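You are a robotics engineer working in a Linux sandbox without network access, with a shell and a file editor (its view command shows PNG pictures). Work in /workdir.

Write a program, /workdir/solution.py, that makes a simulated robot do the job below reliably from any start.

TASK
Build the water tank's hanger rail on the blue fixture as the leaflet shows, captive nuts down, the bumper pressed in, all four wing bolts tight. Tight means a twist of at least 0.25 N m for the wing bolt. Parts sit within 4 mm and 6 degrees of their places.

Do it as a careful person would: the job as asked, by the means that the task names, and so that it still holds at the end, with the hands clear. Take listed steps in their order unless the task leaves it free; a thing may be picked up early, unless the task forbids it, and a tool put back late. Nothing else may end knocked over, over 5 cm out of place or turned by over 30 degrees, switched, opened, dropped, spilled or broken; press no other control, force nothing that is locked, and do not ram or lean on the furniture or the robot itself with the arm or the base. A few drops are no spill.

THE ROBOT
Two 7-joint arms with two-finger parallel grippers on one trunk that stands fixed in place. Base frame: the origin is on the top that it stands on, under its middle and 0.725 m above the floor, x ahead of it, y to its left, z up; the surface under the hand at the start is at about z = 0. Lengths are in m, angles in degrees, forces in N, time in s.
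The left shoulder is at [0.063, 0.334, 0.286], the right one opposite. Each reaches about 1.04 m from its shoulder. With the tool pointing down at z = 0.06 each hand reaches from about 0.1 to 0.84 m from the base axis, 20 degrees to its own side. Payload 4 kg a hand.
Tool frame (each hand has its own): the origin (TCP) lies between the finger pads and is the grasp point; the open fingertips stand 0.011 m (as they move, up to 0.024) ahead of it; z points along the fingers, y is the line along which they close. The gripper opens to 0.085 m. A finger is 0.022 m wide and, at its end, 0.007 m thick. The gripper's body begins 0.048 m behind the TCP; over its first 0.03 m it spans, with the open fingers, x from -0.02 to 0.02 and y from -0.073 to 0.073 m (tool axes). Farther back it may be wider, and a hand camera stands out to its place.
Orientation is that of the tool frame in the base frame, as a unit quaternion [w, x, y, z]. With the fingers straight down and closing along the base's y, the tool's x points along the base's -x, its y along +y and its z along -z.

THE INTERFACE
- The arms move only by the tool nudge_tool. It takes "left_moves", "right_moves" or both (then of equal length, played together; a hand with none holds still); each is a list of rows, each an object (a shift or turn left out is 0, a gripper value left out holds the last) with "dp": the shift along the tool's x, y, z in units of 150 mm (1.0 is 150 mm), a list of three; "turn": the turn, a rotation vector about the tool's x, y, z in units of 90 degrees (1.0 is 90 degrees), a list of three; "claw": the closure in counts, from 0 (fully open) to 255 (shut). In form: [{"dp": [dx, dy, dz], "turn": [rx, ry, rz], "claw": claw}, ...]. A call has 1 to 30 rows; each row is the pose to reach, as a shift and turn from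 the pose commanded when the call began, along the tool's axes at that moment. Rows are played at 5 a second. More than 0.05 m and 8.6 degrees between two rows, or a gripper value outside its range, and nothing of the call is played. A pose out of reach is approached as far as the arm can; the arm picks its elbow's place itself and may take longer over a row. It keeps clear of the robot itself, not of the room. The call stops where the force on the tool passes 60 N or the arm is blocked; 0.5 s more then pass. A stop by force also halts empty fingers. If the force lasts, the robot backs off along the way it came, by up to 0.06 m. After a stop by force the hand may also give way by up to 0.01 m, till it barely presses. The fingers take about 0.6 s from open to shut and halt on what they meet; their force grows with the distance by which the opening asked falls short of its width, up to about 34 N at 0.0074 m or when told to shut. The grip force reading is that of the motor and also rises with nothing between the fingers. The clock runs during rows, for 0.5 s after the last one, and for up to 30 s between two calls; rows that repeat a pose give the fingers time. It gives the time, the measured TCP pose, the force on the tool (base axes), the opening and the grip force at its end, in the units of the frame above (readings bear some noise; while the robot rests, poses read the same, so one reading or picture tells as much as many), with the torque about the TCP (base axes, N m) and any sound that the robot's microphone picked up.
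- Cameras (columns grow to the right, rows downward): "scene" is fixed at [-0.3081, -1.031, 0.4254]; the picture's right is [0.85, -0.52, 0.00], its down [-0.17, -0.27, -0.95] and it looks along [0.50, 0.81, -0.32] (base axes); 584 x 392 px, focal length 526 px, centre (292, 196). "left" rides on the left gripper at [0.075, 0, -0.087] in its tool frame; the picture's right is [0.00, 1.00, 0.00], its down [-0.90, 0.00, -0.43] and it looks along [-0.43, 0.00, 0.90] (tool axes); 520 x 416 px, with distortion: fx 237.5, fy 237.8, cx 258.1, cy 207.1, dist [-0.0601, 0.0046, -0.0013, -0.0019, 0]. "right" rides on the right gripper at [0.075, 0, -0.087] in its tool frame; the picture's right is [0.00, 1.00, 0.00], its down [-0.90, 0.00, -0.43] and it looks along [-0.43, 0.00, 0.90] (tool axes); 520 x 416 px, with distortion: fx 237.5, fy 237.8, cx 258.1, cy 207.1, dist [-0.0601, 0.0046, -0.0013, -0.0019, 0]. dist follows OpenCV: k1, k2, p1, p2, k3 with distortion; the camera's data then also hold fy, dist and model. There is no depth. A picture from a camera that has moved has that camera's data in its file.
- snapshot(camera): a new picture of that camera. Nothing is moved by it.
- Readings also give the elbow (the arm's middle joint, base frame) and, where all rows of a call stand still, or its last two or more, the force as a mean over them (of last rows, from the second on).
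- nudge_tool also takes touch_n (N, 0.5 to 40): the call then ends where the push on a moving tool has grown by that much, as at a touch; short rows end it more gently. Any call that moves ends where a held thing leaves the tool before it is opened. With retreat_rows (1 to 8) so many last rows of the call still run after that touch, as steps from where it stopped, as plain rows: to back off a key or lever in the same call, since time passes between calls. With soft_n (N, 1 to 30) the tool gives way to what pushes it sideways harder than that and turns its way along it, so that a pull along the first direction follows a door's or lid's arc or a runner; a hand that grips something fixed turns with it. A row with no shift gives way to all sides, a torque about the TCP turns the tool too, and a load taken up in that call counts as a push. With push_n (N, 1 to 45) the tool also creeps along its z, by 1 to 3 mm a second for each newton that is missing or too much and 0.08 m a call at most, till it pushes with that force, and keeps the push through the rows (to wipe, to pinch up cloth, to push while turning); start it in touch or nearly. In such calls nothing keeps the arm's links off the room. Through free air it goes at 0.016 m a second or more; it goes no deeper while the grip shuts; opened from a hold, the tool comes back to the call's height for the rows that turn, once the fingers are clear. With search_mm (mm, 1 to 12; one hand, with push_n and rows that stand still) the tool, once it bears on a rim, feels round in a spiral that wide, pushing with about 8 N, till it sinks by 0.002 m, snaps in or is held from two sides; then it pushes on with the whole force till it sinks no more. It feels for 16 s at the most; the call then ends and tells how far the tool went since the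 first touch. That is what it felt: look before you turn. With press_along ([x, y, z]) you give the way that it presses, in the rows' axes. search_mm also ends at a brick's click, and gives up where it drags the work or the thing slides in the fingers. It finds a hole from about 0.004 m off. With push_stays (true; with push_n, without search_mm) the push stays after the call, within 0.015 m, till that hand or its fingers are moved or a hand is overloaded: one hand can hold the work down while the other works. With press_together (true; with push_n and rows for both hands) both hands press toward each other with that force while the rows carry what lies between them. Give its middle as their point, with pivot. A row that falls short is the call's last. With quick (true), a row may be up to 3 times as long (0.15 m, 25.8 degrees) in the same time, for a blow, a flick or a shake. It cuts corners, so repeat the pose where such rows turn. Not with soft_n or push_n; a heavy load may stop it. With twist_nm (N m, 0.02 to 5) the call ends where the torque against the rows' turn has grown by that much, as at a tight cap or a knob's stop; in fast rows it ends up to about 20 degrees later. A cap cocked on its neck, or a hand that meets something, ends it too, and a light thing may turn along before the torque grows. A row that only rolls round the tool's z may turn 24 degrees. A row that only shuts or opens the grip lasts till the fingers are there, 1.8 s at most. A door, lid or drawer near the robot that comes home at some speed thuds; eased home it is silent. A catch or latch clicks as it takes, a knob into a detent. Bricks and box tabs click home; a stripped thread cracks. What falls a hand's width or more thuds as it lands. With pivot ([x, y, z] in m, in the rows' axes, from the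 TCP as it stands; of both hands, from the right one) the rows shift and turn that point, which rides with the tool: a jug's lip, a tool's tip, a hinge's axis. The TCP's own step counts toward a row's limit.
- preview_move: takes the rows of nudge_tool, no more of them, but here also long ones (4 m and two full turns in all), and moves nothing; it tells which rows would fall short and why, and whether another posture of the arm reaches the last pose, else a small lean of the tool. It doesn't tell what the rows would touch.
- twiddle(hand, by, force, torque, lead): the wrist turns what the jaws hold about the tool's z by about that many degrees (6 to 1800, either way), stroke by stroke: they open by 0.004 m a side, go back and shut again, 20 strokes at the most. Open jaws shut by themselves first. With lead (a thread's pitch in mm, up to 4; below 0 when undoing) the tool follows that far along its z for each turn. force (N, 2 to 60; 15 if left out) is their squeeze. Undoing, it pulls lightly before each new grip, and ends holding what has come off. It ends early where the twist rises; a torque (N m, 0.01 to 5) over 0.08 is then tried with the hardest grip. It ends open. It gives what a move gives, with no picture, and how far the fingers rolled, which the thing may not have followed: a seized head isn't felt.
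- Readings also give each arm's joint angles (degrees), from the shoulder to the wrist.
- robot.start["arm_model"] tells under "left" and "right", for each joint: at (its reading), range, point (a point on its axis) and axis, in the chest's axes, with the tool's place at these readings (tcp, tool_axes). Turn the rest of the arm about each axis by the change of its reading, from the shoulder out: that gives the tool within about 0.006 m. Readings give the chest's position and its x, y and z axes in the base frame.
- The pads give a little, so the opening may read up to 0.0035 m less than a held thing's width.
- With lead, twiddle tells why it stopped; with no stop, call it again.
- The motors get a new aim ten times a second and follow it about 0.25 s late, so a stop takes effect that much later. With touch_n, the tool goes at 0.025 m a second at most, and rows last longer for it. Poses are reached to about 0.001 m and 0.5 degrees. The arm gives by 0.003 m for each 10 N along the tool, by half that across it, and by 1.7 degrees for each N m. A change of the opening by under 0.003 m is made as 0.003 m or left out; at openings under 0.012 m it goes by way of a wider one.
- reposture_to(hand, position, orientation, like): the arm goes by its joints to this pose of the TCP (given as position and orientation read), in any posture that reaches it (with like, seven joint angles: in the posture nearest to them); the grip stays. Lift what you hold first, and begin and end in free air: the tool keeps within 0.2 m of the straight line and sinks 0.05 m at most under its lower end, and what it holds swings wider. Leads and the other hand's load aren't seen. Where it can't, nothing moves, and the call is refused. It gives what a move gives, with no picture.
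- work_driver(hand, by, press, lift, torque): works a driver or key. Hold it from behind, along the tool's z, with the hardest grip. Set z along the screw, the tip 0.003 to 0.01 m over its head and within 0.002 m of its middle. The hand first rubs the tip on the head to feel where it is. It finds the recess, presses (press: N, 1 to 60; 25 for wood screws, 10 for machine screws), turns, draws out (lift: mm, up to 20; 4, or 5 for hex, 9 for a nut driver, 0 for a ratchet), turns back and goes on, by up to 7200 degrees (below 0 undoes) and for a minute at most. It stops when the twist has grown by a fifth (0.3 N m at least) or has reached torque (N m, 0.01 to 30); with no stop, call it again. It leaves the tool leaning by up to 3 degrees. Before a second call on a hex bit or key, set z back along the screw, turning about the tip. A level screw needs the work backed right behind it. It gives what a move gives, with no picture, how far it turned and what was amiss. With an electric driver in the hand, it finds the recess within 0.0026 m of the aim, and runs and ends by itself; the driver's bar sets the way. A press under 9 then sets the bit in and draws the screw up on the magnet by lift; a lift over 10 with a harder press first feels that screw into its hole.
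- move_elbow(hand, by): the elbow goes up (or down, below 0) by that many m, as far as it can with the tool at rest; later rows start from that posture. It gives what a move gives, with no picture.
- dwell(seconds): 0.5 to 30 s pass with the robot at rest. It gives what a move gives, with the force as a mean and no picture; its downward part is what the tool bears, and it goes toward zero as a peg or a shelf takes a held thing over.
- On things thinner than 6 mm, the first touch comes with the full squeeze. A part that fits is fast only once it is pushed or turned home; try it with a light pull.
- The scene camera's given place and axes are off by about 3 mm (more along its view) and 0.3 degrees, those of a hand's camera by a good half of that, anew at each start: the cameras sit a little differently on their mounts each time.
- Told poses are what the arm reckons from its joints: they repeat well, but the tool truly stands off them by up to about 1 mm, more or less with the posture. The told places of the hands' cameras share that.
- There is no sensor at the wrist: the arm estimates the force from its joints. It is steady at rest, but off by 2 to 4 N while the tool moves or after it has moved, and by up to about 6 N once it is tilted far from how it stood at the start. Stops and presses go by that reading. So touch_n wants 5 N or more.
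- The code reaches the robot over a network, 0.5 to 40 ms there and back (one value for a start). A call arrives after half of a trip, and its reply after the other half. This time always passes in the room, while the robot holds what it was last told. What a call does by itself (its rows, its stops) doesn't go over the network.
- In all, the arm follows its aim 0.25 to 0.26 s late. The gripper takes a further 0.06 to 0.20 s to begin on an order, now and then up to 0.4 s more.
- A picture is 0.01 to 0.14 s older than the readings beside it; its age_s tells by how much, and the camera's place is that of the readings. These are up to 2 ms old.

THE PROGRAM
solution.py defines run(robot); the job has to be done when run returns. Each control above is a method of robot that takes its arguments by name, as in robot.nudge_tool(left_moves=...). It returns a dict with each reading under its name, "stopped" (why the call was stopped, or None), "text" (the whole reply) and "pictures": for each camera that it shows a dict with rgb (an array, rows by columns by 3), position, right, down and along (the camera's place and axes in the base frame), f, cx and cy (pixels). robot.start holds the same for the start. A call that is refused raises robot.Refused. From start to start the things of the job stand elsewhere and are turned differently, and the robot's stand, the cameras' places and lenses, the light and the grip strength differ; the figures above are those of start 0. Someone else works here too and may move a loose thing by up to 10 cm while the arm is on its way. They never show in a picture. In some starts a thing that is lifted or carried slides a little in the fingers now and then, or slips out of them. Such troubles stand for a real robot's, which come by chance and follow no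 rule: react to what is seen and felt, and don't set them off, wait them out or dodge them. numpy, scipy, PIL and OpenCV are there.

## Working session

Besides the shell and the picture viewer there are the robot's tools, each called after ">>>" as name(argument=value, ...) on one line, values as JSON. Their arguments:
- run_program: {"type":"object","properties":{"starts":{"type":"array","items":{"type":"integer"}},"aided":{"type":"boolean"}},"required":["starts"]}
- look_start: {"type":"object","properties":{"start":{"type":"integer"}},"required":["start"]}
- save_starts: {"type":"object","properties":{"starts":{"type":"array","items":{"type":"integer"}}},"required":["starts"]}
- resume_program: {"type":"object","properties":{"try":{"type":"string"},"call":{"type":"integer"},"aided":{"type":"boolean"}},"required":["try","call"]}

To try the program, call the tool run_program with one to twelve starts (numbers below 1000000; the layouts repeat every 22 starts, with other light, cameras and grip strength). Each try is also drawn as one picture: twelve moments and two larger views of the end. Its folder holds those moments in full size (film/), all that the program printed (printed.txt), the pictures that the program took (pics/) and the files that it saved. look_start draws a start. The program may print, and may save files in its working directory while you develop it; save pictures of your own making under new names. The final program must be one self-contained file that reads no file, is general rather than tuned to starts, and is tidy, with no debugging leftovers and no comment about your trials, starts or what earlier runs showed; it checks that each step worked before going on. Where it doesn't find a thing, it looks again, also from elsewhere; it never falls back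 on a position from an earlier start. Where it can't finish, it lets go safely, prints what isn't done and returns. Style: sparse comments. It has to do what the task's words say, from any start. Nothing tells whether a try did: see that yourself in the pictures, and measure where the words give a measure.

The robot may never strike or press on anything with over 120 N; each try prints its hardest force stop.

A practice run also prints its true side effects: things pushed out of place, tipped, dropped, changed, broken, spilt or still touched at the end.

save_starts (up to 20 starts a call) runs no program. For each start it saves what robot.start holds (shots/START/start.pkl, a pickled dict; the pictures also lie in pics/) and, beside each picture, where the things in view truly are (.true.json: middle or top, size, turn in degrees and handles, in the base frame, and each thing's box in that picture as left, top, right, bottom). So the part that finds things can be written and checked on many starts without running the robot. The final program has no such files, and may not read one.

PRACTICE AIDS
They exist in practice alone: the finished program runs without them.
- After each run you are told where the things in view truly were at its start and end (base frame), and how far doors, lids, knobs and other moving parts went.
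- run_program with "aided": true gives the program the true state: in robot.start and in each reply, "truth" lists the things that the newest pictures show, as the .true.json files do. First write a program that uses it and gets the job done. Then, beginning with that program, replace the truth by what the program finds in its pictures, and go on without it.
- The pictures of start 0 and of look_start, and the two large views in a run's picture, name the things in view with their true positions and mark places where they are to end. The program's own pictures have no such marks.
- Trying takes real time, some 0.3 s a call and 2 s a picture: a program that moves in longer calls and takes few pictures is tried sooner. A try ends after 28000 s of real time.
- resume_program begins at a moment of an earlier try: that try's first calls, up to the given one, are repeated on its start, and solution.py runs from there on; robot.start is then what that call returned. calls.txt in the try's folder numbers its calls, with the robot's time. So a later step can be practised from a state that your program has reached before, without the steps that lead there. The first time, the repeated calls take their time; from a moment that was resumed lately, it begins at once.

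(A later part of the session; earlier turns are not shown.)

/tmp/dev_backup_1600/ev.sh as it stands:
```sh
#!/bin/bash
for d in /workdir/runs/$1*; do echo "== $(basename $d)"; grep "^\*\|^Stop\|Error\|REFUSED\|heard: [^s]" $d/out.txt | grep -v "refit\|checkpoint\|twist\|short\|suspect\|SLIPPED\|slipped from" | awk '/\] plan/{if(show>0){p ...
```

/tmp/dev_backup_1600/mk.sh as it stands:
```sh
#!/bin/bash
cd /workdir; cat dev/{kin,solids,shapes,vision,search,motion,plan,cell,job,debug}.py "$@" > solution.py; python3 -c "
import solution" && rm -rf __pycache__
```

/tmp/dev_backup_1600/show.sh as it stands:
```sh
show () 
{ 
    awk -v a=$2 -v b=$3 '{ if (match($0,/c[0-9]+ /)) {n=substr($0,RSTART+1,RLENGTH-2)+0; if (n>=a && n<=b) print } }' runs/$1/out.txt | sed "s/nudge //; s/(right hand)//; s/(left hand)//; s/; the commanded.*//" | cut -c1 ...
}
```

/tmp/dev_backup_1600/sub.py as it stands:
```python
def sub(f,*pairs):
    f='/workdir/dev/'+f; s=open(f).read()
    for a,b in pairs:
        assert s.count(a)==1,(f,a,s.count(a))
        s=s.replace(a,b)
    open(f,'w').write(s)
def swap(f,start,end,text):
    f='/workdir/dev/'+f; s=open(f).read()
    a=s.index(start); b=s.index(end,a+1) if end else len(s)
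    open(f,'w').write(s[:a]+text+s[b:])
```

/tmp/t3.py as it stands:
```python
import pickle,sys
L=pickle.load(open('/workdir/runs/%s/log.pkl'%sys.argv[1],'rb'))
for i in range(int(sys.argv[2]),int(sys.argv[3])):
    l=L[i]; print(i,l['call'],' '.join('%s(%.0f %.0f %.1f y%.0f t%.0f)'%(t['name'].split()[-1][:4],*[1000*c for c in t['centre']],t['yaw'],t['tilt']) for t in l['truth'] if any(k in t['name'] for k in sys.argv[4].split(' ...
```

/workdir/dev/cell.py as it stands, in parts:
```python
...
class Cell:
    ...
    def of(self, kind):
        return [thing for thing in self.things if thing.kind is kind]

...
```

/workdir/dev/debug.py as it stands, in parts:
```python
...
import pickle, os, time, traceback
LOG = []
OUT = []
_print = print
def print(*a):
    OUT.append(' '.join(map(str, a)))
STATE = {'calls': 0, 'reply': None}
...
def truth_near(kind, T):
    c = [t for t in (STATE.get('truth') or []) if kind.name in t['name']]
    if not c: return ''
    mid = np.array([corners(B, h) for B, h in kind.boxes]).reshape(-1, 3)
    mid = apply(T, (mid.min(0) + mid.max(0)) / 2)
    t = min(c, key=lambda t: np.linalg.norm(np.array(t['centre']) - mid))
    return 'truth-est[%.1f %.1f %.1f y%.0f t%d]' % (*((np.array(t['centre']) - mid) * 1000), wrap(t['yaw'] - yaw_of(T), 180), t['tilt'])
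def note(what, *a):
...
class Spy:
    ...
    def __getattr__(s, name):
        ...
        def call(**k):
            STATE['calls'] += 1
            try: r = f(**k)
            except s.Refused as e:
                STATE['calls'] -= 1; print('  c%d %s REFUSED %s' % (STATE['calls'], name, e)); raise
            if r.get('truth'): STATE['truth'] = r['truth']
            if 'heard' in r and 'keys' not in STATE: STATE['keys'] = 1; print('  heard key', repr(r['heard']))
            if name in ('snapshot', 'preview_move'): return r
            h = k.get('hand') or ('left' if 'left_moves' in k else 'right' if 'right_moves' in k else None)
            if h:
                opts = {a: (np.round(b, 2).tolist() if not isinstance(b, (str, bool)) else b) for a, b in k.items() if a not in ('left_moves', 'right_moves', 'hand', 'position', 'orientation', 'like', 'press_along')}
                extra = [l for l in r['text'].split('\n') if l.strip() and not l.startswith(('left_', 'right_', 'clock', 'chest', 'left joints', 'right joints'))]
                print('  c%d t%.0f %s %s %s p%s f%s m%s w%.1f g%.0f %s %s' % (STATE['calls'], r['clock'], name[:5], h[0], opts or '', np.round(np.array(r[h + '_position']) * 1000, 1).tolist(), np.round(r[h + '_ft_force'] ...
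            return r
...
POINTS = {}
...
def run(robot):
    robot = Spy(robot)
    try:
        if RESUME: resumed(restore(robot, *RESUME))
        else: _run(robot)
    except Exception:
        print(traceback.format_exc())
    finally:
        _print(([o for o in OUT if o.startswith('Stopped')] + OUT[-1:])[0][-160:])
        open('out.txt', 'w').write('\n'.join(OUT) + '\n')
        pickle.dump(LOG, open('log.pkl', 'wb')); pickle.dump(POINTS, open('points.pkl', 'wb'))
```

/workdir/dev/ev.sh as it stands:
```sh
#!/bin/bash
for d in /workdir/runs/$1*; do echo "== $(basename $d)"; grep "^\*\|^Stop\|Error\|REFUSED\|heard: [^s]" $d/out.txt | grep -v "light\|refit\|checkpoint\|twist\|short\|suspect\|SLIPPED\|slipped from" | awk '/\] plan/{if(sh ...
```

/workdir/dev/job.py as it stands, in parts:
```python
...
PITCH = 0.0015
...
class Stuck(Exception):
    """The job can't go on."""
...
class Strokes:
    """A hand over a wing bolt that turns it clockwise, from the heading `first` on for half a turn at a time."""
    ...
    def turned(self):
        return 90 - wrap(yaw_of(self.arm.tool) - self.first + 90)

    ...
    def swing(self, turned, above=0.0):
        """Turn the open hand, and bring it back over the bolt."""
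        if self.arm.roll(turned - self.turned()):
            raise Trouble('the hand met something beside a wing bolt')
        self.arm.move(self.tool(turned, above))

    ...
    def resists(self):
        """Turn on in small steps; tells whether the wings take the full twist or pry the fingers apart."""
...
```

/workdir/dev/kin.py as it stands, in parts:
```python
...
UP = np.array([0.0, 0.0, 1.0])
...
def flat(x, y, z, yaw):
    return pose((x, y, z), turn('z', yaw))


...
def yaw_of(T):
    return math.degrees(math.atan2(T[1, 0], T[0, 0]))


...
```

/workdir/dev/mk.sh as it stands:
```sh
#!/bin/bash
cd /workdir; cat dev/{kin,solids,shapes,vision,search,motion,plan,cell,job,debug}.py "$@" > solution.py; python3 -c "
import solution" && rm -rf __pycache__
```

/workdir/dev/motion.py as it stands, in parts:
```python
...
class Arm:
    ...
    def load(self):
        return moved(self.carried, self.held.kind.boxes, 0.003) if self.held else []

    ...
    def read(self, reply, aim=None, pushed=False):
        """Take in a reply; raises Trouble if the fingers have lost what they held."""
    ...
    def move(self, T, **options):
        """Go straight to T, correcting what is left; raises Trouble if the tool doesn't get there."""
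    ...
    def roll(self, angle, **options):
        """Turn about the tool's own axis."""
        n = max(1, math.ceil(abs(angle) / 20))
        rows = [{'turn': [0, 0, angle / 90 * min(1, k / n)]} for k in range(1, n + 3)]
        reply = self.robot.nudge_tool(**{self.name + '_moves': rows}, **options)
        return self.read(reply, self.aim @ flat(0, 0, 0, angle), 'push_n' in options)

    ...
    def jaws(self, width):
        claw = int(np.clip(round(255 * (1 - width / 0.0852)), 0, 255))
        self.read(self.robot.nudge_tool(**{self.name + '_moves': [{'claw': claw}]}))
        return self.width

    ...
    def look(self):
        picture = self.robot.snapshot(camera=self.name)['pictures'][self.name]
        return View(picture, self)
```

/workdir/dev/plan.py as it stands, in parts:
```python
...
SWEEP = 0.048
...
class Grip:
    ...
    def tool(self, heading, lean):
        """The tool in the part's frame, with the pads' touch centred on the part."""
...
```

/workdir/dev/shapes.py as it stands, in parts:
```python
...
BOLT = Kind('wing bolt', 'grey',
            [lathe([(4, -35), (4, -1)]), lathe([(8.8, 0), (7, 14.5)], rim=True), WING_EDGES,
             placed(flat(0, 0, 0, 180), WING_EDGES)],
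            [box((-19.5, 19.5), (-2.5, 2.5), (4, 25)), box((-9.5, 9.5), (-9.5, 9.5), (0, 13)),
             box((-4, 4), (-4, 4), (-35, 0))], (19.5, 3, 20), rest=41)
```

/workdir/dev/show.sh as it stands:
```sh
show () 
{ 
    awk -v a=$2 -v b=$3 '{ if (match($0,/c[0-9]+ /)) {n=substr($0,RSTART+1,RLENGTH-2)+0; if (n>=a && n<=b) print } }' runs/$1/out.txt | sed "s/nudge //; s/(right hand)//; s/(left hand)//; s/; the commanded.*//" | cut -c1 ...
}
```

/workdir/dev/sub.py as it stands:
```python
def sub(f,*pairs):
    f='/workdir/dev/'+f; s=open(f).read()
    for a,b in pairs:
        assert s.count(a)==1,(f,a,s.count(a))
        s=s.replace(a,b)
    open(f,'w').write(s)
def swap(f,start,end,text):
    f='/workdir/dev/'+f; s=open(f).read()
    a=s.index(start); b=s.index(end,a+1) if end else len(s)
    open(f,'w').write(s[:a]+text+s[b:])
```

>>> resume_program(try="046_start121", call=753, aided=true)

```text
start 121: the program ran to its end; ended at 1900 s after 165 calls; force stops 1, the hardest at 60 N; side effects: none; picture: runs/048_start121/film.png
truly, at the start (base frame, m): welded anchor plate middle [0.136, 0.169, 0.021], turned -67.0 degrees; welded anchor plate middle [0.171, 0.086, 0.021], turned -67.0 degrees; welded anchor plate middle [0.209, 0.2, 0.021], turned -67.0 degrees; welded anchor plate middle [0.245, 0.118, 0.021], turned -67.0 degrees; channel rail middle [0.345, -0.151, 0.009], turned -91.0 degrees; rubber pad middle [0.347, 0.122, 0.004], turned -87.0 degrees; strap bracket middle [0.341, -0.441, 0.017], turned -92.0 degrees; rubber pad middle [0.441, 0.151, 0.004], turned -88.0 degrees; strap bracket middle [0.411, -0.501, 0.017], turned -94.0 degrees; flanged bush middle [0.164, -0.455, 0.03], turned -128.0 degrees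; flanged bush middle [0.131, -0.497, 0.03], turned -128.0 degrees; flanged bush middle [0.097, -0.54, 0.03], turned -128.0 degrees; flanged bush middle [0.064, -0.582, 0.03], turned -128.0 degrees; wing bolt middle [0.213, -0.493, 0.036], turned -128.0 degrees; wing bolt middle [0.18, -0.535, 0.036], turned -128.0 degrees; wing bolt middle [0.146, -0.578, 0.036], turned -128.0 degrees
truly, at the end (base frame, m): channel rail middle [0.209, -0.185, 0.047], turned -90.0 degrees; rubber pad middle [0.21, -0.095, 0.06], turned -90.0 degrees; strap bracket middle [0.213, -0.275, 0.081], turned -90.0 degrees; rubber pad middle [0.21, -0.275, 0.06], turned -91.0 degrees; strap bracket middle [0.213, -0.095, 0.081], turned -90.0 degrees; flanged bush middle [0.211, -0.32, 0.068], turned -136.0 degrees; flanged bush middle [0.212, -0.23, 0.068], turned -69.0 degrees; flanged bush middle [0.212, -0.14, 0.068], turned -76.0 degrees; wing bolt middle [0.211, -0.32, 0.071], turned -56.0 degrees; wing bolt middle [0.213, -0.23, 0.071], turned -6.0 degrees; wing bolt middle [0.212, -0.14, 0.071], turned -52.0 degrees; wing bolt middle [0.213, -0.05, 0.071], turned -120.0 degrees; rubber bumper middle [0.211, -0.185, 0.061], turned 72.0 degrees; parts board middle [0.138, -0.537, 0.015], turned -128.0 degrees; carton of tank straps middle [0.565, 0.225, 0.05], turned -92.0 degrees; parts board middle [0.33, -0.657, 0.008], turned -78.0 degrees
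Stopped: too many tries with a wing bolt
```

```bash
cd /workdir; . dev/show.sh; dev/ev.sh 048; show 048_start121 760 860 210 | grep -v "w48\|w47" | cut -c1-190 | head -70; python3 /tmp/t3.py 048_start121 0 6 plate,rail,bolt | cut -c1-330
```

```text
== 048_start121
[c761 p1] wings (208.4 -319.9 87.7|-9.4 t0.2) 0.6391 12
[c845 p1] TROUBLE a wing bolt binds before it is down
[c853 p3] wings (211.6 -320.7 76.2|-42.1 t1.0) 0.4969 12
[c862 p3] TROUBLE a wing bolt binds before it is down
[c870 p5] wings (214.5 -320.2 78.2|-41.2 t0.6) 0.5369 12
[c879 p5] TROUBLE a wing bolt binds before it is down
[c887 p7] wings (213.6 -320.5 76.7|-49.1 t0.1) 0.5420 12
[c896 p7] TROUBLE a wing bolt binds before it is down
[c904 p9] wings (213.7 -320.0 77.5|-50.2 t0.4) 0.5585 12
[c913 p9] TROUBLE a wing bolt binds before it is down
Stopped: too many tries with a wing bolt
  c760 t1537 l  p[211.0, -320.2, 148.2] f[1.0, 1.0, 1.0] m[-0.32, -0.11, -0.04] w20.0 g0  
* [c761 p1] wings (208.4 -319.9 87.7|-9.4 t0.2) 0.6391 12
  c762 t1539 l  p[210.8, -320.0, 148.0] f[-2.0, 2.0, -0.0] m[-0.27, -0.39, -0.04] w20.0 g0  
  c763 t1540 l  p[211.2, -320.3, 157.5] f[-1.0, 0.0, -1.0] m[-0.23, -0.42, -0.06] w20.0 g0  
  c764 t1542 l {'touch_n': 10} p[210.5, -319.7, 128.5] f[-0.0, 1.0, -2.0] m[-0.18, -0.31, -0.24] w20.0 g0  
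  c765 t1543 l  p[211.2, -320.0, 128.7] f[0.0, 3.0, -0.0] m[-0.34, -0.2, -0.11] w4.3 g27  
  c766 t1560 l {'push_n': 10, 'search_mm': 2} p[210.6, -318.9, 126.9] f[2.0, 2.0, 7.0] m[0.03, -0.39, 0.02] w4.3 g27  the left tool went since the first touch: [-0.0008, 0.0011, -0.0019]
  c767 t1564 l {'twist_nm': 0.4, 'push_n': 4} p[209.8, -319.4, 126.6] f[0.0, 0.0, 4.0] m[-0.18, -0.3, -0.2] w4.3 g27  
  c772 t1572 l  p[210.8, -320.1, 127.6] f[0.0, 1.0, 0.0] m[-0.29, -0.1, -0.26] w4.3 g27  
  c773 t1574 l {'twist_nm': 0.4, 'push_n': 4} p[210.1, -319.0, 125.4] f[3.0, -1.0, -0.0] m[-0.15, -0.19, -0.06] w4.3 g27 STOP stopped in row 2 : the force on the tool passed its limit at 60 
  c774 t1575 l  p[209.9, -318.7, 125.4] f[3.0, -1.0, -1.0] m[-0.05, -0.62, 0.08] w4.3 g27  
* [c774 p1] twist 0.0800 0.0043 (209.9 -318.7 125.4|43.1 t179.6) (210.8 -320.2 85.4|48.0 t0.0)
  c775 t1576 l  p[209.9, -318.7, 125.4] f[3.0, -0.0, -1.0] m[-0.06, -0.66, 0.07] w4.3 g27  
  c776 t1580 l {'twist_nm': 0.4, 'push_n': 4} p[211.3, -319.9, 124.3] f[3.0, 2.0, 4.0] m[-0.33, -0.47, 0.05] w4.9 g27  
  c781 t1589 l  p[211.5, -320.8, 125.5] f[2.0, 1.0, 2.0] m[-0.52, -0.27, -0.33] w4.9 g27  
  c782 t1591 l {'twist_nm': 0.4, 'push_n': 4} p[210.7, -320.6, 125.8] f[0.0, 0.0, -1.0] m[0.05, -0.15, -0.08] w4.3 g26 STOP stopped in row 2 : the torque grew by the amount asked 
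  c783 t1592 l  p[210.7, -320.6, 125.8] f[0.0, 1.0, 0.0] m[-0.14, -0.26, -0.13] w4.3 g27  
* [c783 p1] twist -0.1300 0.0043 (210.7 -320.6 125.8|43.6 t179.4) (210.8 -320.2 84.7|48.7 t0.0)
  c784 t1593 l  p[210.7, -320.6, 125.8] f[0.0, 0.0, 0.0] m[-0.13, -0.23, -0.13] w4.3 g27  
  c785 t1599 l {'twist_nm': 0.4, 'push_n': 4} p[212.4, -321.5, 124.8] f[2.0, 3.0, 4.0] m[-0.47, 0.03, -0.16] w4.9 g27  
  c789 t1606 l  p[211.2, -320.1, 124.6] f[-0.0, 1.0, -0.0] m[-0.22, -0.47, -0.22] w4.3 g27  
  c790 t1616 l {'twist_nm': 0.4, 'push_n': 4} p[211.5, -321.6, 123.8] f[1.0, -1.0, 3.0] m[-0.55, -0.16, -0.1] w4.3 g27  
  c795 t1624 l  p[211.2, -320.3, 124.3] f[-0.0, 1.0, -0.0] m[-0.08, -0.64, -0.07] w4.3 g27  
  c796 t1630 l {'twist_nm': 0.4, 'push_n': 4} p[211.1, -322.1, 123.6] f[1.0, 0.0, 6.0] m[-0.43, -0.19, -0.01] w4.3 g27  
  c800 t1637 l  p[211.0, -319.9, 123.3] f[1.0, 0.0, -1.0] m[-0.19, -0.22, -0.06] w4.3 g27  
  c801 t1643 l {'twist_nm': 0.4, 'push_n': 4} p[211.0, -321.6, 122.4] f[1.0, -1.0, 4.0] m[-0.27, -0.17, -0.23] w4.3 g27  
  c806 t1652 l  p[211.3, -320.2, 122.1] f[1.0, -0.0, -2.0] m[-0.27, -0.04, -0.16] w4.3 g27  
  c807 t1657 l {'twist_nm': 0.4, 'push_n': 4} p[211.7, -322.1, 121.5] f[2.0, 0.0, 4.0] m[-0.66, -0.08, -0.11] w4.9 g27  
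  c811 t1665 l  p[211.1, -320.1, 122.2] f[1.0, 1.0, -1.0] m[-0.42, -0.21, 0.01] w4.3 g27  
  c812 t1670 l {'twist_nm': 0.4, 'push_n': 4} p[211.5, -321.9, 121.3] f[1.0, -2.0, 2.0] m[-0.29, -0.18, -0.05] w4.9 g27  
  c816 t1678 l  p[210.8, -320.3, 121.3] f[1.0, -1.0, -2.0] m[0.02, -0.03, -0.11] w4.3 g27  
  c817 t1684 l {'twist_nm': 0.4, 'push_n': 4} p[211.9, -321.8, 120.2] f[1.0, 0.0, 4.0] m[-0.4, -0.19, 0.07] w4.9 g27  
  c822 t1692 l  p[211.2, -319.7, 121.2] f[4.0, -0.0, -1.0] m[-0.2, 0.0, -0.22] w4.3 g27  
  c823 t1701 l {'twist_nm': 0.4, 'push_n': 4} p[211.5, -320.8, 119.9] f[1.0, 1.0, 4.0] m[-0.5, -0.38, -0.07] w4.9 g27  
  c828 t1710 l  p[212.5, -320.6, 119.6] f[1.0, -1.0, -2.0] m[-0.33, -0.39, 0.02] w4.9 g27  
  c829 t1716 l {'twist_nm': 0.4, 'push_n': 4} p[213.3, -320.8, 118.1] f[3.0, 3.0, 4.0] m[-0.46, 0.24, 0.04] w4.9 g27  
  c834 t1724 l  p[211.8, -320.2, 119.0] f[2.0, -1.0, -1.0] m[0.07, -0.19, -0.06] w4.9 g27  
  c835 t1730 l {'twist_nm': 0.4, 'push_n': 4} p[212.6, -320.2, 117.1] f[3.0, 2.0, 4.0] m[-0.3, 0.23, 0.0] w4.9 g27  
  c840 t1738 l  p[212.8, -320.6, 118.2] f[1.0, -2.0, -3.0] m[-0.25, -0.45, -0.03] w4.9 g27  
  c841 t1742 l {'twist_nm': 0.4, 'push_n': 4} p[212.8, -320.0, 117.4] f[-1.0, 0.0, -1.0] m[-0.28, -0.38, -0.26] w5.1 g28 STOP stopped in row 7 : the torque grew by the amount asked 
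  c842 t1743 l  p[212.8, -320.0, 117.4] f[-3.0, 1.0, 1.0] m[-0.15, -0.64, 0.5] w5.7 g28  
* [c842 p1] twist 0.5000 0.0057 (212.8 -320.0 117.4|-45.0 t179.8) (210.8 -320.2 76.7|-41.7 t0.0)
  c843 t1744 l  p[212.7, -319.8, 117.5] f[-1.0, 1.0, 0.0] m[-0.21, -0.3, 0.66] w7.6 g30  
* [c843 p1] twist 0.6600 0.0076 (212.7 -319.8 117.5|-49.8 t179.8) (210.8 -320.2 76.7|-41.7 t0.0)
  c844 t1745 l  p[212.4, -319.9, 117.3] f[1.0, 0.0, 0.0] m[-0.02, -0.05, -0.06] w20.0 g0  
  c845 t1746 l  p[212.5, -320.1, 143.0] f[0.0, 1.0, -2.0] m[-0.18, -0.28, 0.0] w20.0 g0  
* [c845 p1] TROUBLE a wing bolt binds before it is down
  c846 t1747 l  p[212.4, -320.1, 142.5] f[-0.0, 1.0, -2.0] m[-0.31, -0.31, 0.09] w20.0 g0  
  c847 t1750 repos l  p[211.2, -320.0, 146.6] f[0.0, 1.0, -1.0] m[-0.05, -0.18, -0.09] w20.0 g0  
  c848 t1752 l  p[211.1, -320.2, 146.7] f[-1.0, 0.0, -1.0] m[-0.23, -0.4, -0.02] w20.0 g0  
  c849 t1753 l  p[211.1, -320.2, 146.9] f[-1.0, 0.0, -1.0] m[-0.23, -0.39, 0.0] w20.0 g0  
  c851 t1755 l  p[211.0, -320.0, 147.3] f[1.0, -1.0, -1.0] m[0.01, -0.03, 0.04] w20.0 g0  
  c852 t1756 l  p[211.0, -319.9, 147.0] f[1.0, -1.0, -1.0] m[0.01, -0.02, 0.03] w20.0 g0  
* [c853 p3] wings (211.6 -320.7 76.2|-42.1 t1.0) 0.4969 12
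  c854 t1758 l  p[210.5, -320.3, 146.9] f[-1.0, 2.0, -0.0] m[-0.47, -0.4, 0.07] w20.0 g0  
  c855 t1759 l  p[210.6, -320.3, 146.8] f[-1.0, 2.0, -0.0] m[-0.45, -0.4, 0.06] w20.0 g0  
  c856 t1761 l {'touch_n': 10} p[211.0, -319.9, 117.0] f[1.0, 1.0, 0.0] m[-0.26, -0.25, -0.01] w20.0 g0  
  c857 t1762 l  p[211.9, -318.9, 117.9] f[2.0, 3.0, 0.0] m[-0.19, -0.13, -0.24] w4.9 g27  
  c858 t1779 l {'push_n': 10, 'search_mm': 2} p[213.3, -317.1, 116.9] f[-1.0, 1.0, 6.0] m[-0.43, -0.42, 0.08] w4.9 g27  the left tool went since the first touch: [0.0014, 0.0017, -0.0007]
  c859 t1780 l {'twist_nm': 0.4, 'push_n': 4} p[213.2, -317.1, 117.0] f[0.0, 0.0, 1.0] m[-0.02, -0.24, 0.37] w5.1 g27 STOP stopped in row 1 : the torque grew by the amount asked 
  c860 t1781 l  p[213.2, -316.9, 117.1] f[-0.0, 2.0, 0.0] m[-0.23, -0.17, 0.68] w6.7 g29  
* [c860 p3] twist 0.6800 0.0067 (213.2 -316.9 117.1|-50.0 t177.0) (210.8 -320.2 76.7|-45.4 t0.0)
0 758 rail(210 -186 45.0 y-90 t2) bolt(208 -320 81.0 y-9 t2) bolt(211 -230 70.0 y-7 t2) bolt(210 -140 67.0 y-53 t2)
1 761 rail(210 -186 45.0 y-90 t2) bolt(208 -320 81.0 y-9 t2) bolt(211 -230 70.0 y-7 t2) bolt(210 -140 67.0 y-53 t2)
2 850 rail(210 -186 47.0 y-90 t6) bolt(211 -320 71.0 y-43 t6) bolt(213 -230 71.0 y-6 t6) bolt(212 -140 71.0 y-52 t6)
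3 853 rail(210 -186 47.0 y-90 t6) bolt(211 -320 71.0 y-43 t6) bolt(213 -230 71.0 y-6 t6) bolt(212 -140 71.0 y-52 t6)
4 867 rail(209 -185 47.0 y-90 t8) bolt(211 -319 71.0 y-45 t8) bolt(213 -230 71.0 y-6 t8) bolt(212 -139 71.0 y-52 t8)
5 870 rail(209 -185 47.0 y-90 t8) bolt(211 -319 71.0 y-45 t8) bolt(213 -230 71.0 y-6 t8) bolt(212 -139 71.0 y-52 t8)
```

```bash
cd /workdir; grep -l twiddle runs/*/calls.txt dev/*.py 2>/dev/null | head; grep -h twiddle runs/*/calls.txt | head -8 | cut -c1-220; grep -h -i "twidd" runs/*/out.txt runs/*/printed.txt 2>/dev/null | head -12 | cut -c1-330; python3 - <<'E'
import re,glob,numpy as np
# end-of-stroke offsets from the stroke's start, by run
for f in sorted(glob.glob('/workdir/runs/04[346]*/out.txt')):
    L=open(f).read().split('\n'); prev=None; D=[];E=[]
    for l in L:
        m=re.search(r' t(\d+) nudge (.) (\{.*?\})? ?p\[(.*?)\]',l)
        if not m: continue
        p=np.array(eval(m.group(4)))
        if m.group(3) and 'twist_nm' in m.group(3): (E if 'STOP' in l else D).append(np.hypot(*(p-prev)[:2]))
        prev=p
    if D: print(f.split('/')[3],len(D),'mean %.1f max %.1f'%(np.mean(D),max(D)),'stops',np.round(E,1))
E
```

```text
044_start117 49 mean 1.2 max 2.4 stops [0.4 1.8 0.2 0.4]
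044_start118 48 mean 0.7 max 1.8 stops [0.6 1.  1.3 1.4]
044_start120 47 mean 0.9 max 2.4 stops [0.5 0.  1.3 0.6 0.8 1.4]
046_start121 48 mean 0.9 max 2.7 stops [0.4 0.1 0.5 1.  2.7 0.9 0.4 1.6 0.2]
046_start122 50 mean 0.9 max 2.4 stops [0.6 0.4 1.7 0.2]
046_start124 36 mean 0.9 max 2.5 stops [1.2 0.2 0.4 1.1]
046_start129 48 mean 1.1 max 2.6 stops [0.8 1.  0.5 2.6]
046_start130 49 mean 0.9 max 2.4 stops [0.2 0.2 0.5 0.2 1.1 1.  0.2 0.2]
046_start137 49 mean 1.4 max 2.9 stops [1.1 0.3 0.1 0.2 1.  0.2]
```

```bash
cd /workdir/dev; cat > x1.py <<'E'
RESUME=('046_start121',490)
def run_down(self, most):
    bolt, arm = self.bolt, self.arm
    for k in range(20):
        arm.move(self.tool(self.turned(), 0.002))
        arm.jaws(0.009)
        before = self.turned()
        stopped = arm.roll(180 - before, twist_nm=0.35)
        lead = PITCH * (self.turned() - before) / 360
        bolt.T = flat(*bolt.T[:3, 3] - lead * UP, yaw_of(arm.tool))
        if stopped:
            arm.jaws(0)
            if self.resists():
                arm.jaws(SWEEP); arm.look(); note('T', truth_near(BOLT, bolt.T))
                return
        if self.turned() > 168:
            arm.jaws(SWEEP)
            self.swing(self.turned() - 180, 0.002)
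            if k % 3 == 1:
                arm.look(); note('T', bolt.T, truth_near(BOLT, bolt.T))
    raise Stuck('no')
Strokes.run_down = run_down
_b = build
def build(cell):
    for t in cell.of(BOLT): t.started = True
    _b(cell)
E
./mk.sh dev/x1.py
```

```text
(no output)
```

>>> resume_program(try="046_start121", call=490, aided=true)

```text
start 121: the program ran to its end; ended at 1482 s after 345 calls; force stops 1, the hardest at 60 N; side effects: none; picture: runs/049_start121/film.png
truly, at the start (base frame, m): welded anchor plate middle [0.136, 0.169, 0.021], turned -67.0 degrees; welded anchor plate middle [0.171, 0.086, 0.021], turned -67.0 degrees; welded anchor plate middle [0.209, 0.2, 0.021], turned -67.0 degrees; welded anchor plate middle [0.245, 0.118, 0.021], turned -67.0 degrees; channel rail middle [0.345, -0.151, 0.009], turned -91.0 degrees; rubber pad middle [0.347, 0.122, 0.004], turned -87.0 degrees; strap bracket middle [0.341, -0.441, 0.017], turned -92.0 degrees; rubber pad middle [0.441, 0.151, 0.004], turned -88.0 degrees; strap bracket middle [0.411, -0.501, 0.017], turned -94.0 degrees; flanged bush middle [0.164, -0.455, 0.03], turned -128.0 degrees; flanged bush middle [0.131, -0.497, 0.03], turned -128.0 degrees; flanged bush middle [0.097, -0.54, 0.03], turned -128.0 degrees; flanged bush middle [0.064, -0.582, 0.03], turned -128.0 degrees; wing bolt middle [0.213, -0.493, 0.036], turned -128.0 degrees; wing bolt middle [0.18, -0.535, 0.036], turned -128.0 degrees; wing bolt middle [0.146, -0.578, 0.036], turned -128.0 degrees
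truly, at the end (base frame, m): channel rail middle [0.21, -0.186, 0.043], turned -90.0 degrees; rubber pad middle [0.21, -0.095, 0.055], turned -91.0 degrees; strap bracket middle [0.211, -0.275, 0.076], turned -89.0 degrees; rubber pad middle [0.21, -0.275, 0.056], turned -89.0 degrees; strap bracket middle [0.211, -0.095, 0.076], turned -91.0 degrees; flanged bush middle [0.211, -0.32, 0.063], turned -130.0 degrees; flanged bush middle [0.21, -0.23, 0.063], turned -97.0 degrees; flanged bush middle [0.211, -0.05, 0.063], turned -109.0 degrees; flanged bush middle [0.21, -0.14, 0.063], turned -110.0 degrees; wing bolt middle [0.211, -0.32, 0.073], turned 0.0 degrees; wing bolt middle [0.21, -0.229, 0.066], turned 3.0 degrees; wing bolt middle [0.211, -0.139, 0.066], turned -56.0 degrees; wing bolt middle [0.211, -0.05, 0.066], turned 28.0 degrees; rubber bumper middle [0.21, -0.186, 0.056], turned 72.0 degrees; parts board middle [0.138, -0.537, 0.015], turned -128.0 degrees; carton of tank straps middle [0.565, 0.225, 0.05], turned -92.0 degrees
Stopped: no
```

```bash
cd /workdir; . dev/show.sh; grep "^\*\|STOP\|heard" runs/049_start121/out.txt | cut -c1-175; python3 /tmp/t3.py 049_start121 0 24 rail | tr '\n' ' '
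```

```text
* checkpoint 490
* [c499 p1] wings (209.7 -139.6 77.4|164.5 t0.4) 0.5862 12
* [c515 p2] T (210.7 -139.9 76.6|-164.9 t0.0) truth-est[0.3 -0.1 0.4 y1 t0]
* [c535 p3] T (210.7 -139.9 74.4|-164.8 t0.0) truth-est[0.3 -0.1 -0.4 y11 t0]
* [c554 p4] T (210.7 -139.9 72.1|-165.1 t0.0) truth-est[0.3 -0.1 -0.1 y12 t0]
* [c573 p5] T (210.7 -139.9 69.9|-164.8 t0.0) truth-est[0.3 0.9 5.1 y3 t2]
  c582 t1086 nudge l {'twist_nm': 0.35} p[210.3, -140.3, 112.7] f[-1.0, 2.0, 0.0] m[-0.28, -0.38, 0.29] w10.8 g16 STOP stopped in row 6 (left hand): the torque grew by the amo
* [c584 p5] twist 0.7300 0.0124 (210.5 -140.6 112.7|-75.6 t179.5) (210.7 -139.9 68.8|-71.4 t0.0)
* [c586 p6] T truth-est[-0.7 0.9 6.2 y15 t2]
* checkpoint 588
* [c596 p8] wings (209.5 -230.4 80.0|-150.0 t0.4) 0.5916 6
  c602 t1111 nudge l {'twist_nm': 0.35} p[210.4, -230.0, 121.4] f[-1.0, 0.0, 0.0] m[-0.07, -0.34, 0.21] w9.2 g1 STOP stopped in row 9 (left hand): the torque grew by the amoun
* [c604 p8] twist 0.0300 0.0043 (210.2 -229.9 121.3|-109.7 t179.9) (210.7 -230.0 77.4|-104.8 t0.0)
* [c614 p9] T (210.7 -230.0 76.7|-104.9 t0.0) truth-est[-0.7 -0.0 0.3 y10 t0]
* [c633 p10] T (210.7 -230.0 74.5|-104.8 t0.0) truth-est[-0.7 -0.0 -0.5 y12 t0]
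* [c652 p11] T (210.7 -230.0 72.2|-105.2 t0.0) truth-est[0.3 -0.0 0.8 y14 t1]
* [c671 p12] T (210.7 -230.0 70.0|-105.1 t0.0) truth-est[-0.7 1.0 2.0 y11 t2]
  c680 t1242 nudge l {'twist_nm': 0.35} p[212.1, -229.8, 111.0] f[-2.0, 0.0, -1.0] m[-0.2, -0.44, 0.37] w11.6 g16 STOP stopped in row 6 (left hand): the torque grew by the amo
* [c682 p12] twist 0.4600 0.0127 (212.4 -229.9 111.0|-17.2 t179.6) (210.7 -230.0 68.8|-12.7 t0.0)
* [c684 p13] T truth-est[-0.7 1.0 3.2 y16 t2]
* checkpoint 686
* [c694 p15] wings (211.9 -51.0 87.1|106.1 t0.5) 0.5873 12
* [c710 p16] T (210.2 -49.6 85.9|-164.9 t0.0) truth-est[0.8 -89.4 -14.9 y-71 t2]
* [c729 p17] T (210.2 -49.6 83.7|-164.9 t0.0) truth-est[0.8 -89.4 -12.7 y-71 t2]
  c738 t1326 nudge l {'twist_nm': 0.35} p[212.2, -49.6, 126.7] f[1.0, -0.0, 0.0] m[-0.09, -0.19, -0.08] w9.7 g0 STOP stopped in row 12 (left hand): the force on the tool passe
* [c740 p17] twist -0.0900 0.0000 (212.0 -49.6 126.6|-170.0 t180.0) (210.2 -49.6 82.2|-164.9 t0.0)
* [c750 p18] T (210.2 -49.6 81.5|-164.9 t0.0) truth-est[0.8 -89.4 -10.5 y-71 t2]
* [c770 p19] T (210.2 -49.6 79.2|-165.1 t0.0) truth-est[0.8 -89.4 -8.2 y-71 t2]
* [c790 p20] T (210.2 -49.6 77.0|-165.3 t0.0) truth-est[0.8 -89.4 -6.0 y-71 t2]
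* [c809 p21] T (210.2 -49.6 74.7|-164.9 t0.0) truth-est[0.8 -89.4 -3.7 y-71 t2]
* [c829 p22] T (210.2 -49.6 72.5|-165.1 t0.0) truth-est[0.8 -89.4 -1.5 y-71 t2]
0 496 rail(210 -185 40.0 y-90 t0) 1 499 rail(210 -185 40.0 y-90 t0) 2 515 rail(210 -185 40.0 y-90 t0) 3 535 rail(210 -185 40.0 y-90 t0) 4 554 rail(210 -185 40.0 y-90 t0) 5 573 rail(210 -185 45.0 y-90 t2) 6 586 rail(210 -185 45.0 y-90 t2) 7 593 rail(210 -185 45.0 y-90 t2) 8 596 rail(210 -185 45.0 y-90 t2) 9 614 rail(210 -185 45.0 y-90 t2) 10 633 rail(210 -185 45.0 y-90 t2) 11 652 rail(210 -185 45.0 y-90 t2) 12 671 rail(210 -185 45.0 y-90 t2) 13 684 rail(210 -185 45.0 y-90 t2) 14 691 rail(210 -185 45.0 y-90 t2) 15 694 rail(210 -185 45.0 y-90 t2) 16 710 rail(210 -186 43.0 y-90 t2) 17 729 rail(210 -186 43.0 y-90 t2) 18 750 rail(210 -186 43.0 y-90 t2) 19 770 rail(210 -186 43.0 y-90 t2) 20 790 rail(210 -186 43.0 y-90 t2) 21 809 rail(210 -186 43.0 y-90 t2) 22 829 rail(210 -186 43.0 y-90 t2) Traceback (most recent call last):
  File "/tmp/t3.py", line 4, in <module>
    l=L[i]; print(i,l['call'],' '.join('%s(%.0f %.0f %.1f y%.0f t%.0f)'%(t['name'].split()[-1][:4],*[1000*c for c in t['centre']],t['yaw'],t['tilt']) for t in l['truth'] if any(k in t['name'] for k in sys.argv[4].split(','))))
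      ~^^^
IndexError: list index out of range
```

```bash
cd /workdir; . dev/show.sh; show 049_start121 553 574 150 | cut -c1-130; python3 /tmp/t3.py 049_start121 3 7 bolt,bush,bracket,pad,rail,plate,bumper | cut -c1-620; python3 - <<'E'
import pickle
L=pickle.load(open('/workdir/runs/049_start121/log.pkl','rb'))
print([t for t in L[5]['truth'] if 'rail' in t['name'] or 'fixture' in t['name']])
E
head -3 runs/049_start121/calls.txt | cut -c1-300; ls runs/049_start121 runs/049_start121/film
```

```text
  c553 t1036 l  p[210.6, -139.8, 114.1] f[1.0, 2.0, 1.0] m[-0.31, -0.05, -0.08] w48.1 g0  
* [c554 p4] T (210.7 -139.9 72.1|-165.1 t0.0) truth-est[0.3 -0.1 -0.1 y12 t0]
  c555 t1037 l  p[210.5, -139.9, 114.4] f[0.0, 2.0, 1.0] m[-0.36, -0.14, -0.26] w48.1 g0  
  c556 t1038 l  p[210.6, -140.2, 114.3] f[1.0, 0.0, 1.0] m[-0.45, -0.18, -0.18] w8.4 g1  
  c557 t1044 l {'twist_nm': 0.35} p[210.7, -139.8, 114.9] f[1.0, -0.0, 2.0] m[-0.22, -0.2, 0.04] w9.2 g2  
  c558 t1045 l  p[210.4, -139.5, 114.4] f[-0.0, 0.0, 0.0] m[-0.16, -0.25, -0.04] w48.1 g0  
  c559 t1048 l  p[210.6, -140.3, 114.0] f[-0.0, 1.0, -0.0] m[-0.32, -0.33, -0.16] w48.1 g0  
  c560 t1049 l  p[210.8, -140.2, 114.1] f[-0.0, 1.0, -0.0] m[-0.31, -0.32, -0.14] w48.1 g0  
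  c561 t1050 l  p[210.8, -140.2, 114.0] f[-0.0, 1.0, -0.0] m[-0.3, -0.33, -0.14] w48.1 g0  
  c562 t1051 l  p[210.8, -140.3, 114.1] f[-0.0, 1.0, -0.0] m[-0.35, -0.35, -0.15] w10.0 g0  
  c563 t1055 l {'twist_nm': 0.35} p[210.1, -139.4, 113.4] f[1.0, 0.0, 1.0] m[0.08, -0.09, 0.09] w8.4 g0  
  c564 t1056 l  p[210.1, -139.5, 113.4] f[2.0, 0.0, 1.0] m[0.07, -0.09, 0.09] w48.3 g0  
  c565 t1059 l  p[210.5, -139.8, 113.9] f[1.0, 2.0, 0.0] m[-0.46, -0.13, -0.15] w48.3 g0  
  c566 t1060 l  p[210.5, -139.9, 112.5] f[1.0, 2.0, 0.0] m[-0.3, 0.14, -0.06] w48.3 g0  
  c567 t1061 l  p[210.4, -140.0, 112.7] f[1.0, 2.0, 0.0] m[-0.31, 0.13, -0.06] w48.3 g0  
  c568 t1062 l  p[210.3, -139.9, 113.4] f[1.0, 2.0, -0.0] m[-0.28, 0.13, -0.16] w10.0 g0  
  c569 t1068 l {'twist_nm': 0.35} p[210.4, -139.8, 113.4] f[-1.0, 2.0, 0.0] m[-0.28, -0.3, -0.14] w5.7 g1  
  c570 t1069 l  p[210.3, -139.9, 113.3] f[-1.0, 1.0, -0.0] m[-0.32, -0.3, -0.16] w48.3 g0  
  c571 t1072 l  p[210.4, -140.1, 112.5] f[1.0, 0.0, 0.0] m[-0.27, 0.07, -0.02] w48.3 g0  
  c572 t1073 l  p[210.4, -140.1, 112.8] f[1.0, 1.0, 0.0] m[-0.27, 0.08, -0.03] w48.3 g0  
* [c573 p5] T (210.7 -139.9 69.9|-164.8 t0.0) truth-est[0.3 0.9 5.1 y3 t2]
  c574 t1074 l  p[210.4, -140.1, 112.7] f[1.0, 1.0, 0.0] m[-0.28, 0.08, -0.03] w48.3 g0  
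3 535 plat(210 -49 37.0 y-90 t0) plat(210 -320 37.0 y-90 t0) plat(211 -140 37.0 y-93 t0) plat(210 -230 37.0 y-90 t0) rail(210 -185 40.0 y-90 t0) pad(210 -95 53.0 y-90 t0) brac(210 -275 74.0 y-90 t0) pad(210 -275 53.0 y-90 t0) brac(210 -94 74.0 y-90 t0) bush(211 -321 61.0 y-135 t0) bush(210 -230 61.0 y-70 t0) bush(210 -49 61.0 y-113 t0) bush(210 -140 61.0 y-75 t0) bolt(210 -320 73.0 y0 t0) bolt(210 -230 73.0 y30 t0) bolt(211 -140 69.0 y-154 t0)
4 554 plat(210 -49 37.0 y-90 t0) plat(210 -320 37.0 y-90 t0) plat(211 -140 37.0 y-93 t0) plat(210 -230 37.0 y-90 t0) rail(210 -185 40.0 y-90 t0) pad(210 -95 53.0 y-90 t0) brac(210 -275 74.0 y-90 t0) pad(210 -275 53.0 y-90 t0) brac(210 -94 74.0 y-90 t0) bush(211 -321 61.0 y-135 t0) bush(210 -230 61.0 y-70 t0) bush(210 -49 61.0 y-113 t0) bush(210 -140 61.0 y-75 t0) bolt(210 -320 73.0 y0 t0) bolt(210 -230 73.0 y30 t0) bolt(211 -140 67.0 y27 t0)
5 573 plat(212 -49 46.0 y-89 t2) plat(210 -320 37.0 y-90 t0) plat(211 -139 42.0 y-94 t2) plat(209 -230 37.0 y-90 t0) rail(210 -185 45.0 y-90 t2) pad(211 -95 60.0 y-91 t2) brac(210 -275 76.0 y-88 t2) pad(210 -275 55.0 y-88 t2) brac(210 -96 81.0 y-91 t2) bush(211 -320 61.0 y-132 t2) bush(209 -230 64.0 y-80 t2) bush(211 -50 69.0 y-105 t2) bush(210 -140 66.0 y-110 t2) bolt(210 -320 73.0 y0 t0) bolt(209 -230 73.0 y30 t0) bolt(211 -139 70.0 y-162 t2)
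6 586 plat(212 -49 46.0 y-89 t2) plat(210 -320 37.0 y-90 t0) plat(210 -139 43.0 y-94 t2) plat(209 -230 37.0 y-90 t0) rail(210 -185 45.0 y-90 t2) pad(211 -95 60.0 y-91 t2) brac(210 -275 76.0 y-89 t2) pad(209 -275 55.0 y-88 t2) brac(210 -96 81.0 y-91 t2) bush(210 -320 61.0 y-133 t2) bush(209 -230 64.0 y-80 t2) bush(212 -50 69.0 y-105 t2) bush(210 -140 66.0 y-111 t2) bolt(210 -320 73.0 y0 t0) bolt(209 -230 73.0 y30 t0) bolt(210 -139 70.0 y-56 t2)
[{'name': 'channel rail', 'centre': [0.21, -0.185, 0.045], 'size': [0.34, 0.05, 0.018], 'yaw': -90.0, 'tilt': 2, 'foot_top_z': [0.031, 0.059]}]
1 2.5 s reposture_to
2 3.5 s dwell
3 3.5 s snapshot
runs/049_start121:
calls.txt
film
film.png
log.pkl
out.txt
pics
points.pkl
printed.txt
solution.py

runs/049_start121/film:
00_0s.png
01_81s.png
02_125s.png
03_214s.png
04_266s.png
05_373s.png
06_462s.png
07_636s.png
08_797s.png
09_1099s.png
10_1287s.png
11_1482s.png
```

```bash
cd /workdir/dev; python3 - <<'E'
exec(open('/workdir/dev/sub.py').read())
sub('debug.py',("            if r.get('truth'): STATE['truth'] = r['truth']\n",
"""            if r.get('truth'):
                STATE['truth'] = r['truth']; TRUTHS.append((STATE['calls'], r['truth']))
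"""),("LOG = []\n","LOG = []\nTRUTHS = []\n"),
("pickle.dump(POINTS, open('points.pkl', 'wb'))","pickle.dump(POINTS, open('points.pkl', 'wb')); pickle.dump(TRUTHS, open('truths.pkl', 'wb'))"))
E
cat > x1.py <<'E'
RESUME=('046_start121',490)
def run_down(self, most):
    bolt, arm = self.bolt, self.arm
    for k in range(12):
        arm.move(self.tool(self.turned(), 0.002))
        arm.jaws(0.009)
        before = self.turned()
        stopped = arm.roll(180 - before, twist_nm=0.35)
        lead = PITCH * (self.turned() - before) / 360
        bolt.T = flat(*bolt.T[:3, 3] - lead * UP, yaw_of(arm.tool))
        if self.turned() > 168:
            arm.jaws(SWEEP)
            self.swing(self.turned() - 180, 0.002)
            if k % 3 == 1:
                arm.look(); note('T', bolt.T, truth_near(BOLT, bolt.T))
    raise Stuck('no')
Strokes.run_down = run_down
_b = build
def build(cell):
    for t in cell.of(BOLT): t.started = True
    _b(cell)
E
./mk.sh dev/x1.py
```

```text
(no output)
```

>>> resume_program(try="046_start121", call=490, aided=true)

```text
start 121: the program ran to its end; ended at 1089 s after 96 calls; force stops 0; side effects: none; picture: runs/050_start121/film.png
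truly, at the start (base frame, m): welded anchor plate middle [0.136, 0.169, 0.021], turned -67.0 degrees; welded anchor plate middle [0.171, 0.086, 0.021], turned -67.0 degrees; welded anchor plate middle [0.209, 0.2, 0.021], turned -67.0 degrees; welded anchor plate middle [0.245, 0.118, 0.021], turned -67.0 degrees; channel rail middle [0.345, -0.151, 0.009], turned -91.0 degrees; rubber pad middle [0.347, 0.122, 0.004], turned -87.0 degrees; strap bracket middle [0.341, -0.441, 0.017], turned -92.0 degrees; rubber pad middle [0.441, 0.151, 0.004], turned -88.0 degrees; strap bracket middle [0.411, -0.501, 0.017], turned -94.0 degrees; flanged bush middle [0.164, -0.455, 0.03], turned -128.0 degrees; flanged bush middle [0.131, -0.497, 0.03], turned -128.0 degrees; flanged bush middle [0.097, -0.54, 0.03], turned -128.0 degrees; flanged bush middle [0.064, -0.582, 0.03], turned -128.0 degrees; wing bolt middle [0.213, -0.493, 0.036], turned -128.0 degrees; wing bolt middle [0.18, -0.535, 0.036], turned -128.0 degrees; wing bolt middle [0.146, -0.578, 0.036], turned -128.0 degrees
truly, at the end (base frame, m): channel rail middle [0.21, -0.184, 0.04], turned -90.0 degrees; rubber pad middle [0.21, -0.094, 0.053], turned -91.0 degrees; strap bracket middle [0.21, -0.275, 0.074], turned -89.0 degrees; rubber pad middle [0.21, -0.274, 0.053], turned -89.0 degrees; strap bracket middle [0.21, -0.095, 0.074], turned -91.0 degrees; flanged bush middle [0.211, -0.32, 0.061], turned -133.0 degrees; flanged bush middle [0.209, -0.23, 0.061], turned -63.0 degrees; flanged bush middle [0.21, -0.05, 0.061], turned -104.0 degrees; flanged bush middle [0.21, -0.139, 0.061], turned -79.0 degrees; wing bolt middle [0.21, -0.32, 0.073], turned 0.0 degrees; wing bolt middle [0.21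, -0.23, 0.073], turned 30.0 degrees; wing bolt middle [0.21, -0.14, 0.064], turned 27.0 degrees; wing bolt middle [0.21, -0.05, 0.073], turned -74.0 degrees; rubber bumper middle [0.21, -0.184, 0.054], turned 72.0 degrees; parts board middle [0.138, -0.537, 0.015], turned -128.0 degrees; carton of tank straps middle [0.565, 0.225, 0.05], turned -92.0 degrees
Stopped: no
```

```bash
cd /workdir; cat > dev/tt.py <<'E'
"""changes of the true state from call to call: tt.py RUN [mm] [deg]"""
import pickle,sys,numpy as np
T=pickle.load(open('/workdir/runs/%s/truths.pkl'%sys.argv[1],'rb'))
mm=float(sys.argv[2]) if len(sys.argv)>2 else 1.5; dg=float(sys.argv[3]) if len(sys.argv)>3 else 3
print(len(T),'truths')
prev=None
for c,t in T:
    if prev:
        ch=[]
        for p in prev:
            cs=[x for x in t if x['name']==p['name']]
            if not cs: continue
            x=min(cs,key=lambda x:np.linalg.norm(np.array(x['centre'])-p['centre']))
            d=(np.array(x['centre'])-p['centre'])*1000; dy=(x['yaw']-p['yaw']+180)%360-180
            if np.linalg.norm(d)<40 and (np.abs(d).max()>mm or dg<abs(dy) and not('bolt' in x['name'] and abs(dy)>30) or abs(x['tilt']-p['tilt'])>1):
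                ch.append('%s@%.0f(%.0f %.0f %.0f|%.0f t%d)'%(p['name'].split()[-1][:4],p['centre'][1]*1000,*d,dy,x['tilt']))
        if ch: print('c%d'%c,' '.join(ch))
    prev=t
E
python3 dev/tt.py 050_start121 0.5 0.5 | cut -c1-330
```

```text
96 truths
c505 bolt@-140(1 0 -1|-149 t0)
c518 bolt@-140(0 0 -1|171 t0)
c524 bolt@-140(0 0 -1|-172 t0)
c531 bolt@-140(0 0 -1|-176 t0)
c537 bolt@-140(0 0 0|-1 t0)
c544 bolt@-140(0 0 -1|-177 t0)
c549 brac@-275(1 0 0|0 t0) pad@-275(1 0 0|0 t0) brac@-94(0 -1 0|1 t0) bush@-321(-1 1 0|-2 t0) bush@-230(1 0 0|4 t0) bush@-49(0 -1 0|2 t0) bush@-140(0 0 0|-1 t0) bolt@-140(-1 0 0|-2 t0) bolt@-49(0 -1 0|2 t0)
c550 brac@-95(1 0 0|0 t0) bush@-140(1 0 0|0 t0) bolt@-140(0 0 -1|178 t0)
c557 pad@-275(0 0 0|-1 t0) bolt@-140(1 0 -1|-178 t0)
c570 bolt@-140(0 0 -1|-178 t0)
c576 rail@-185(0 1 0|0 t0) pad@-95(0 1 0|-1 t0) brac@-275(-1 0 0|1 t0) pad@-275(-1 1 0|2 t0) brac@-95(-1 0 0|-2 t0) bush@-320(1 0 0|4 t0) bush@-230(-2 0 0|4 t0) bush@-50(0 0 0|8 t0) bush@-140(-2 1 0|-3 t0) bolt@-140(-1 0 0|-5 t0) bolt@-50(0 0 0|-1 t0) bump@-185(0 1 0|0 t0)
c577 bush@-230(0 0 0|-1 t0) bush@-50(0 0 0|-1 t0) bush@-139(1 0 0|0 t0) bolt@-140(0 0 -1|-175 t0)
```

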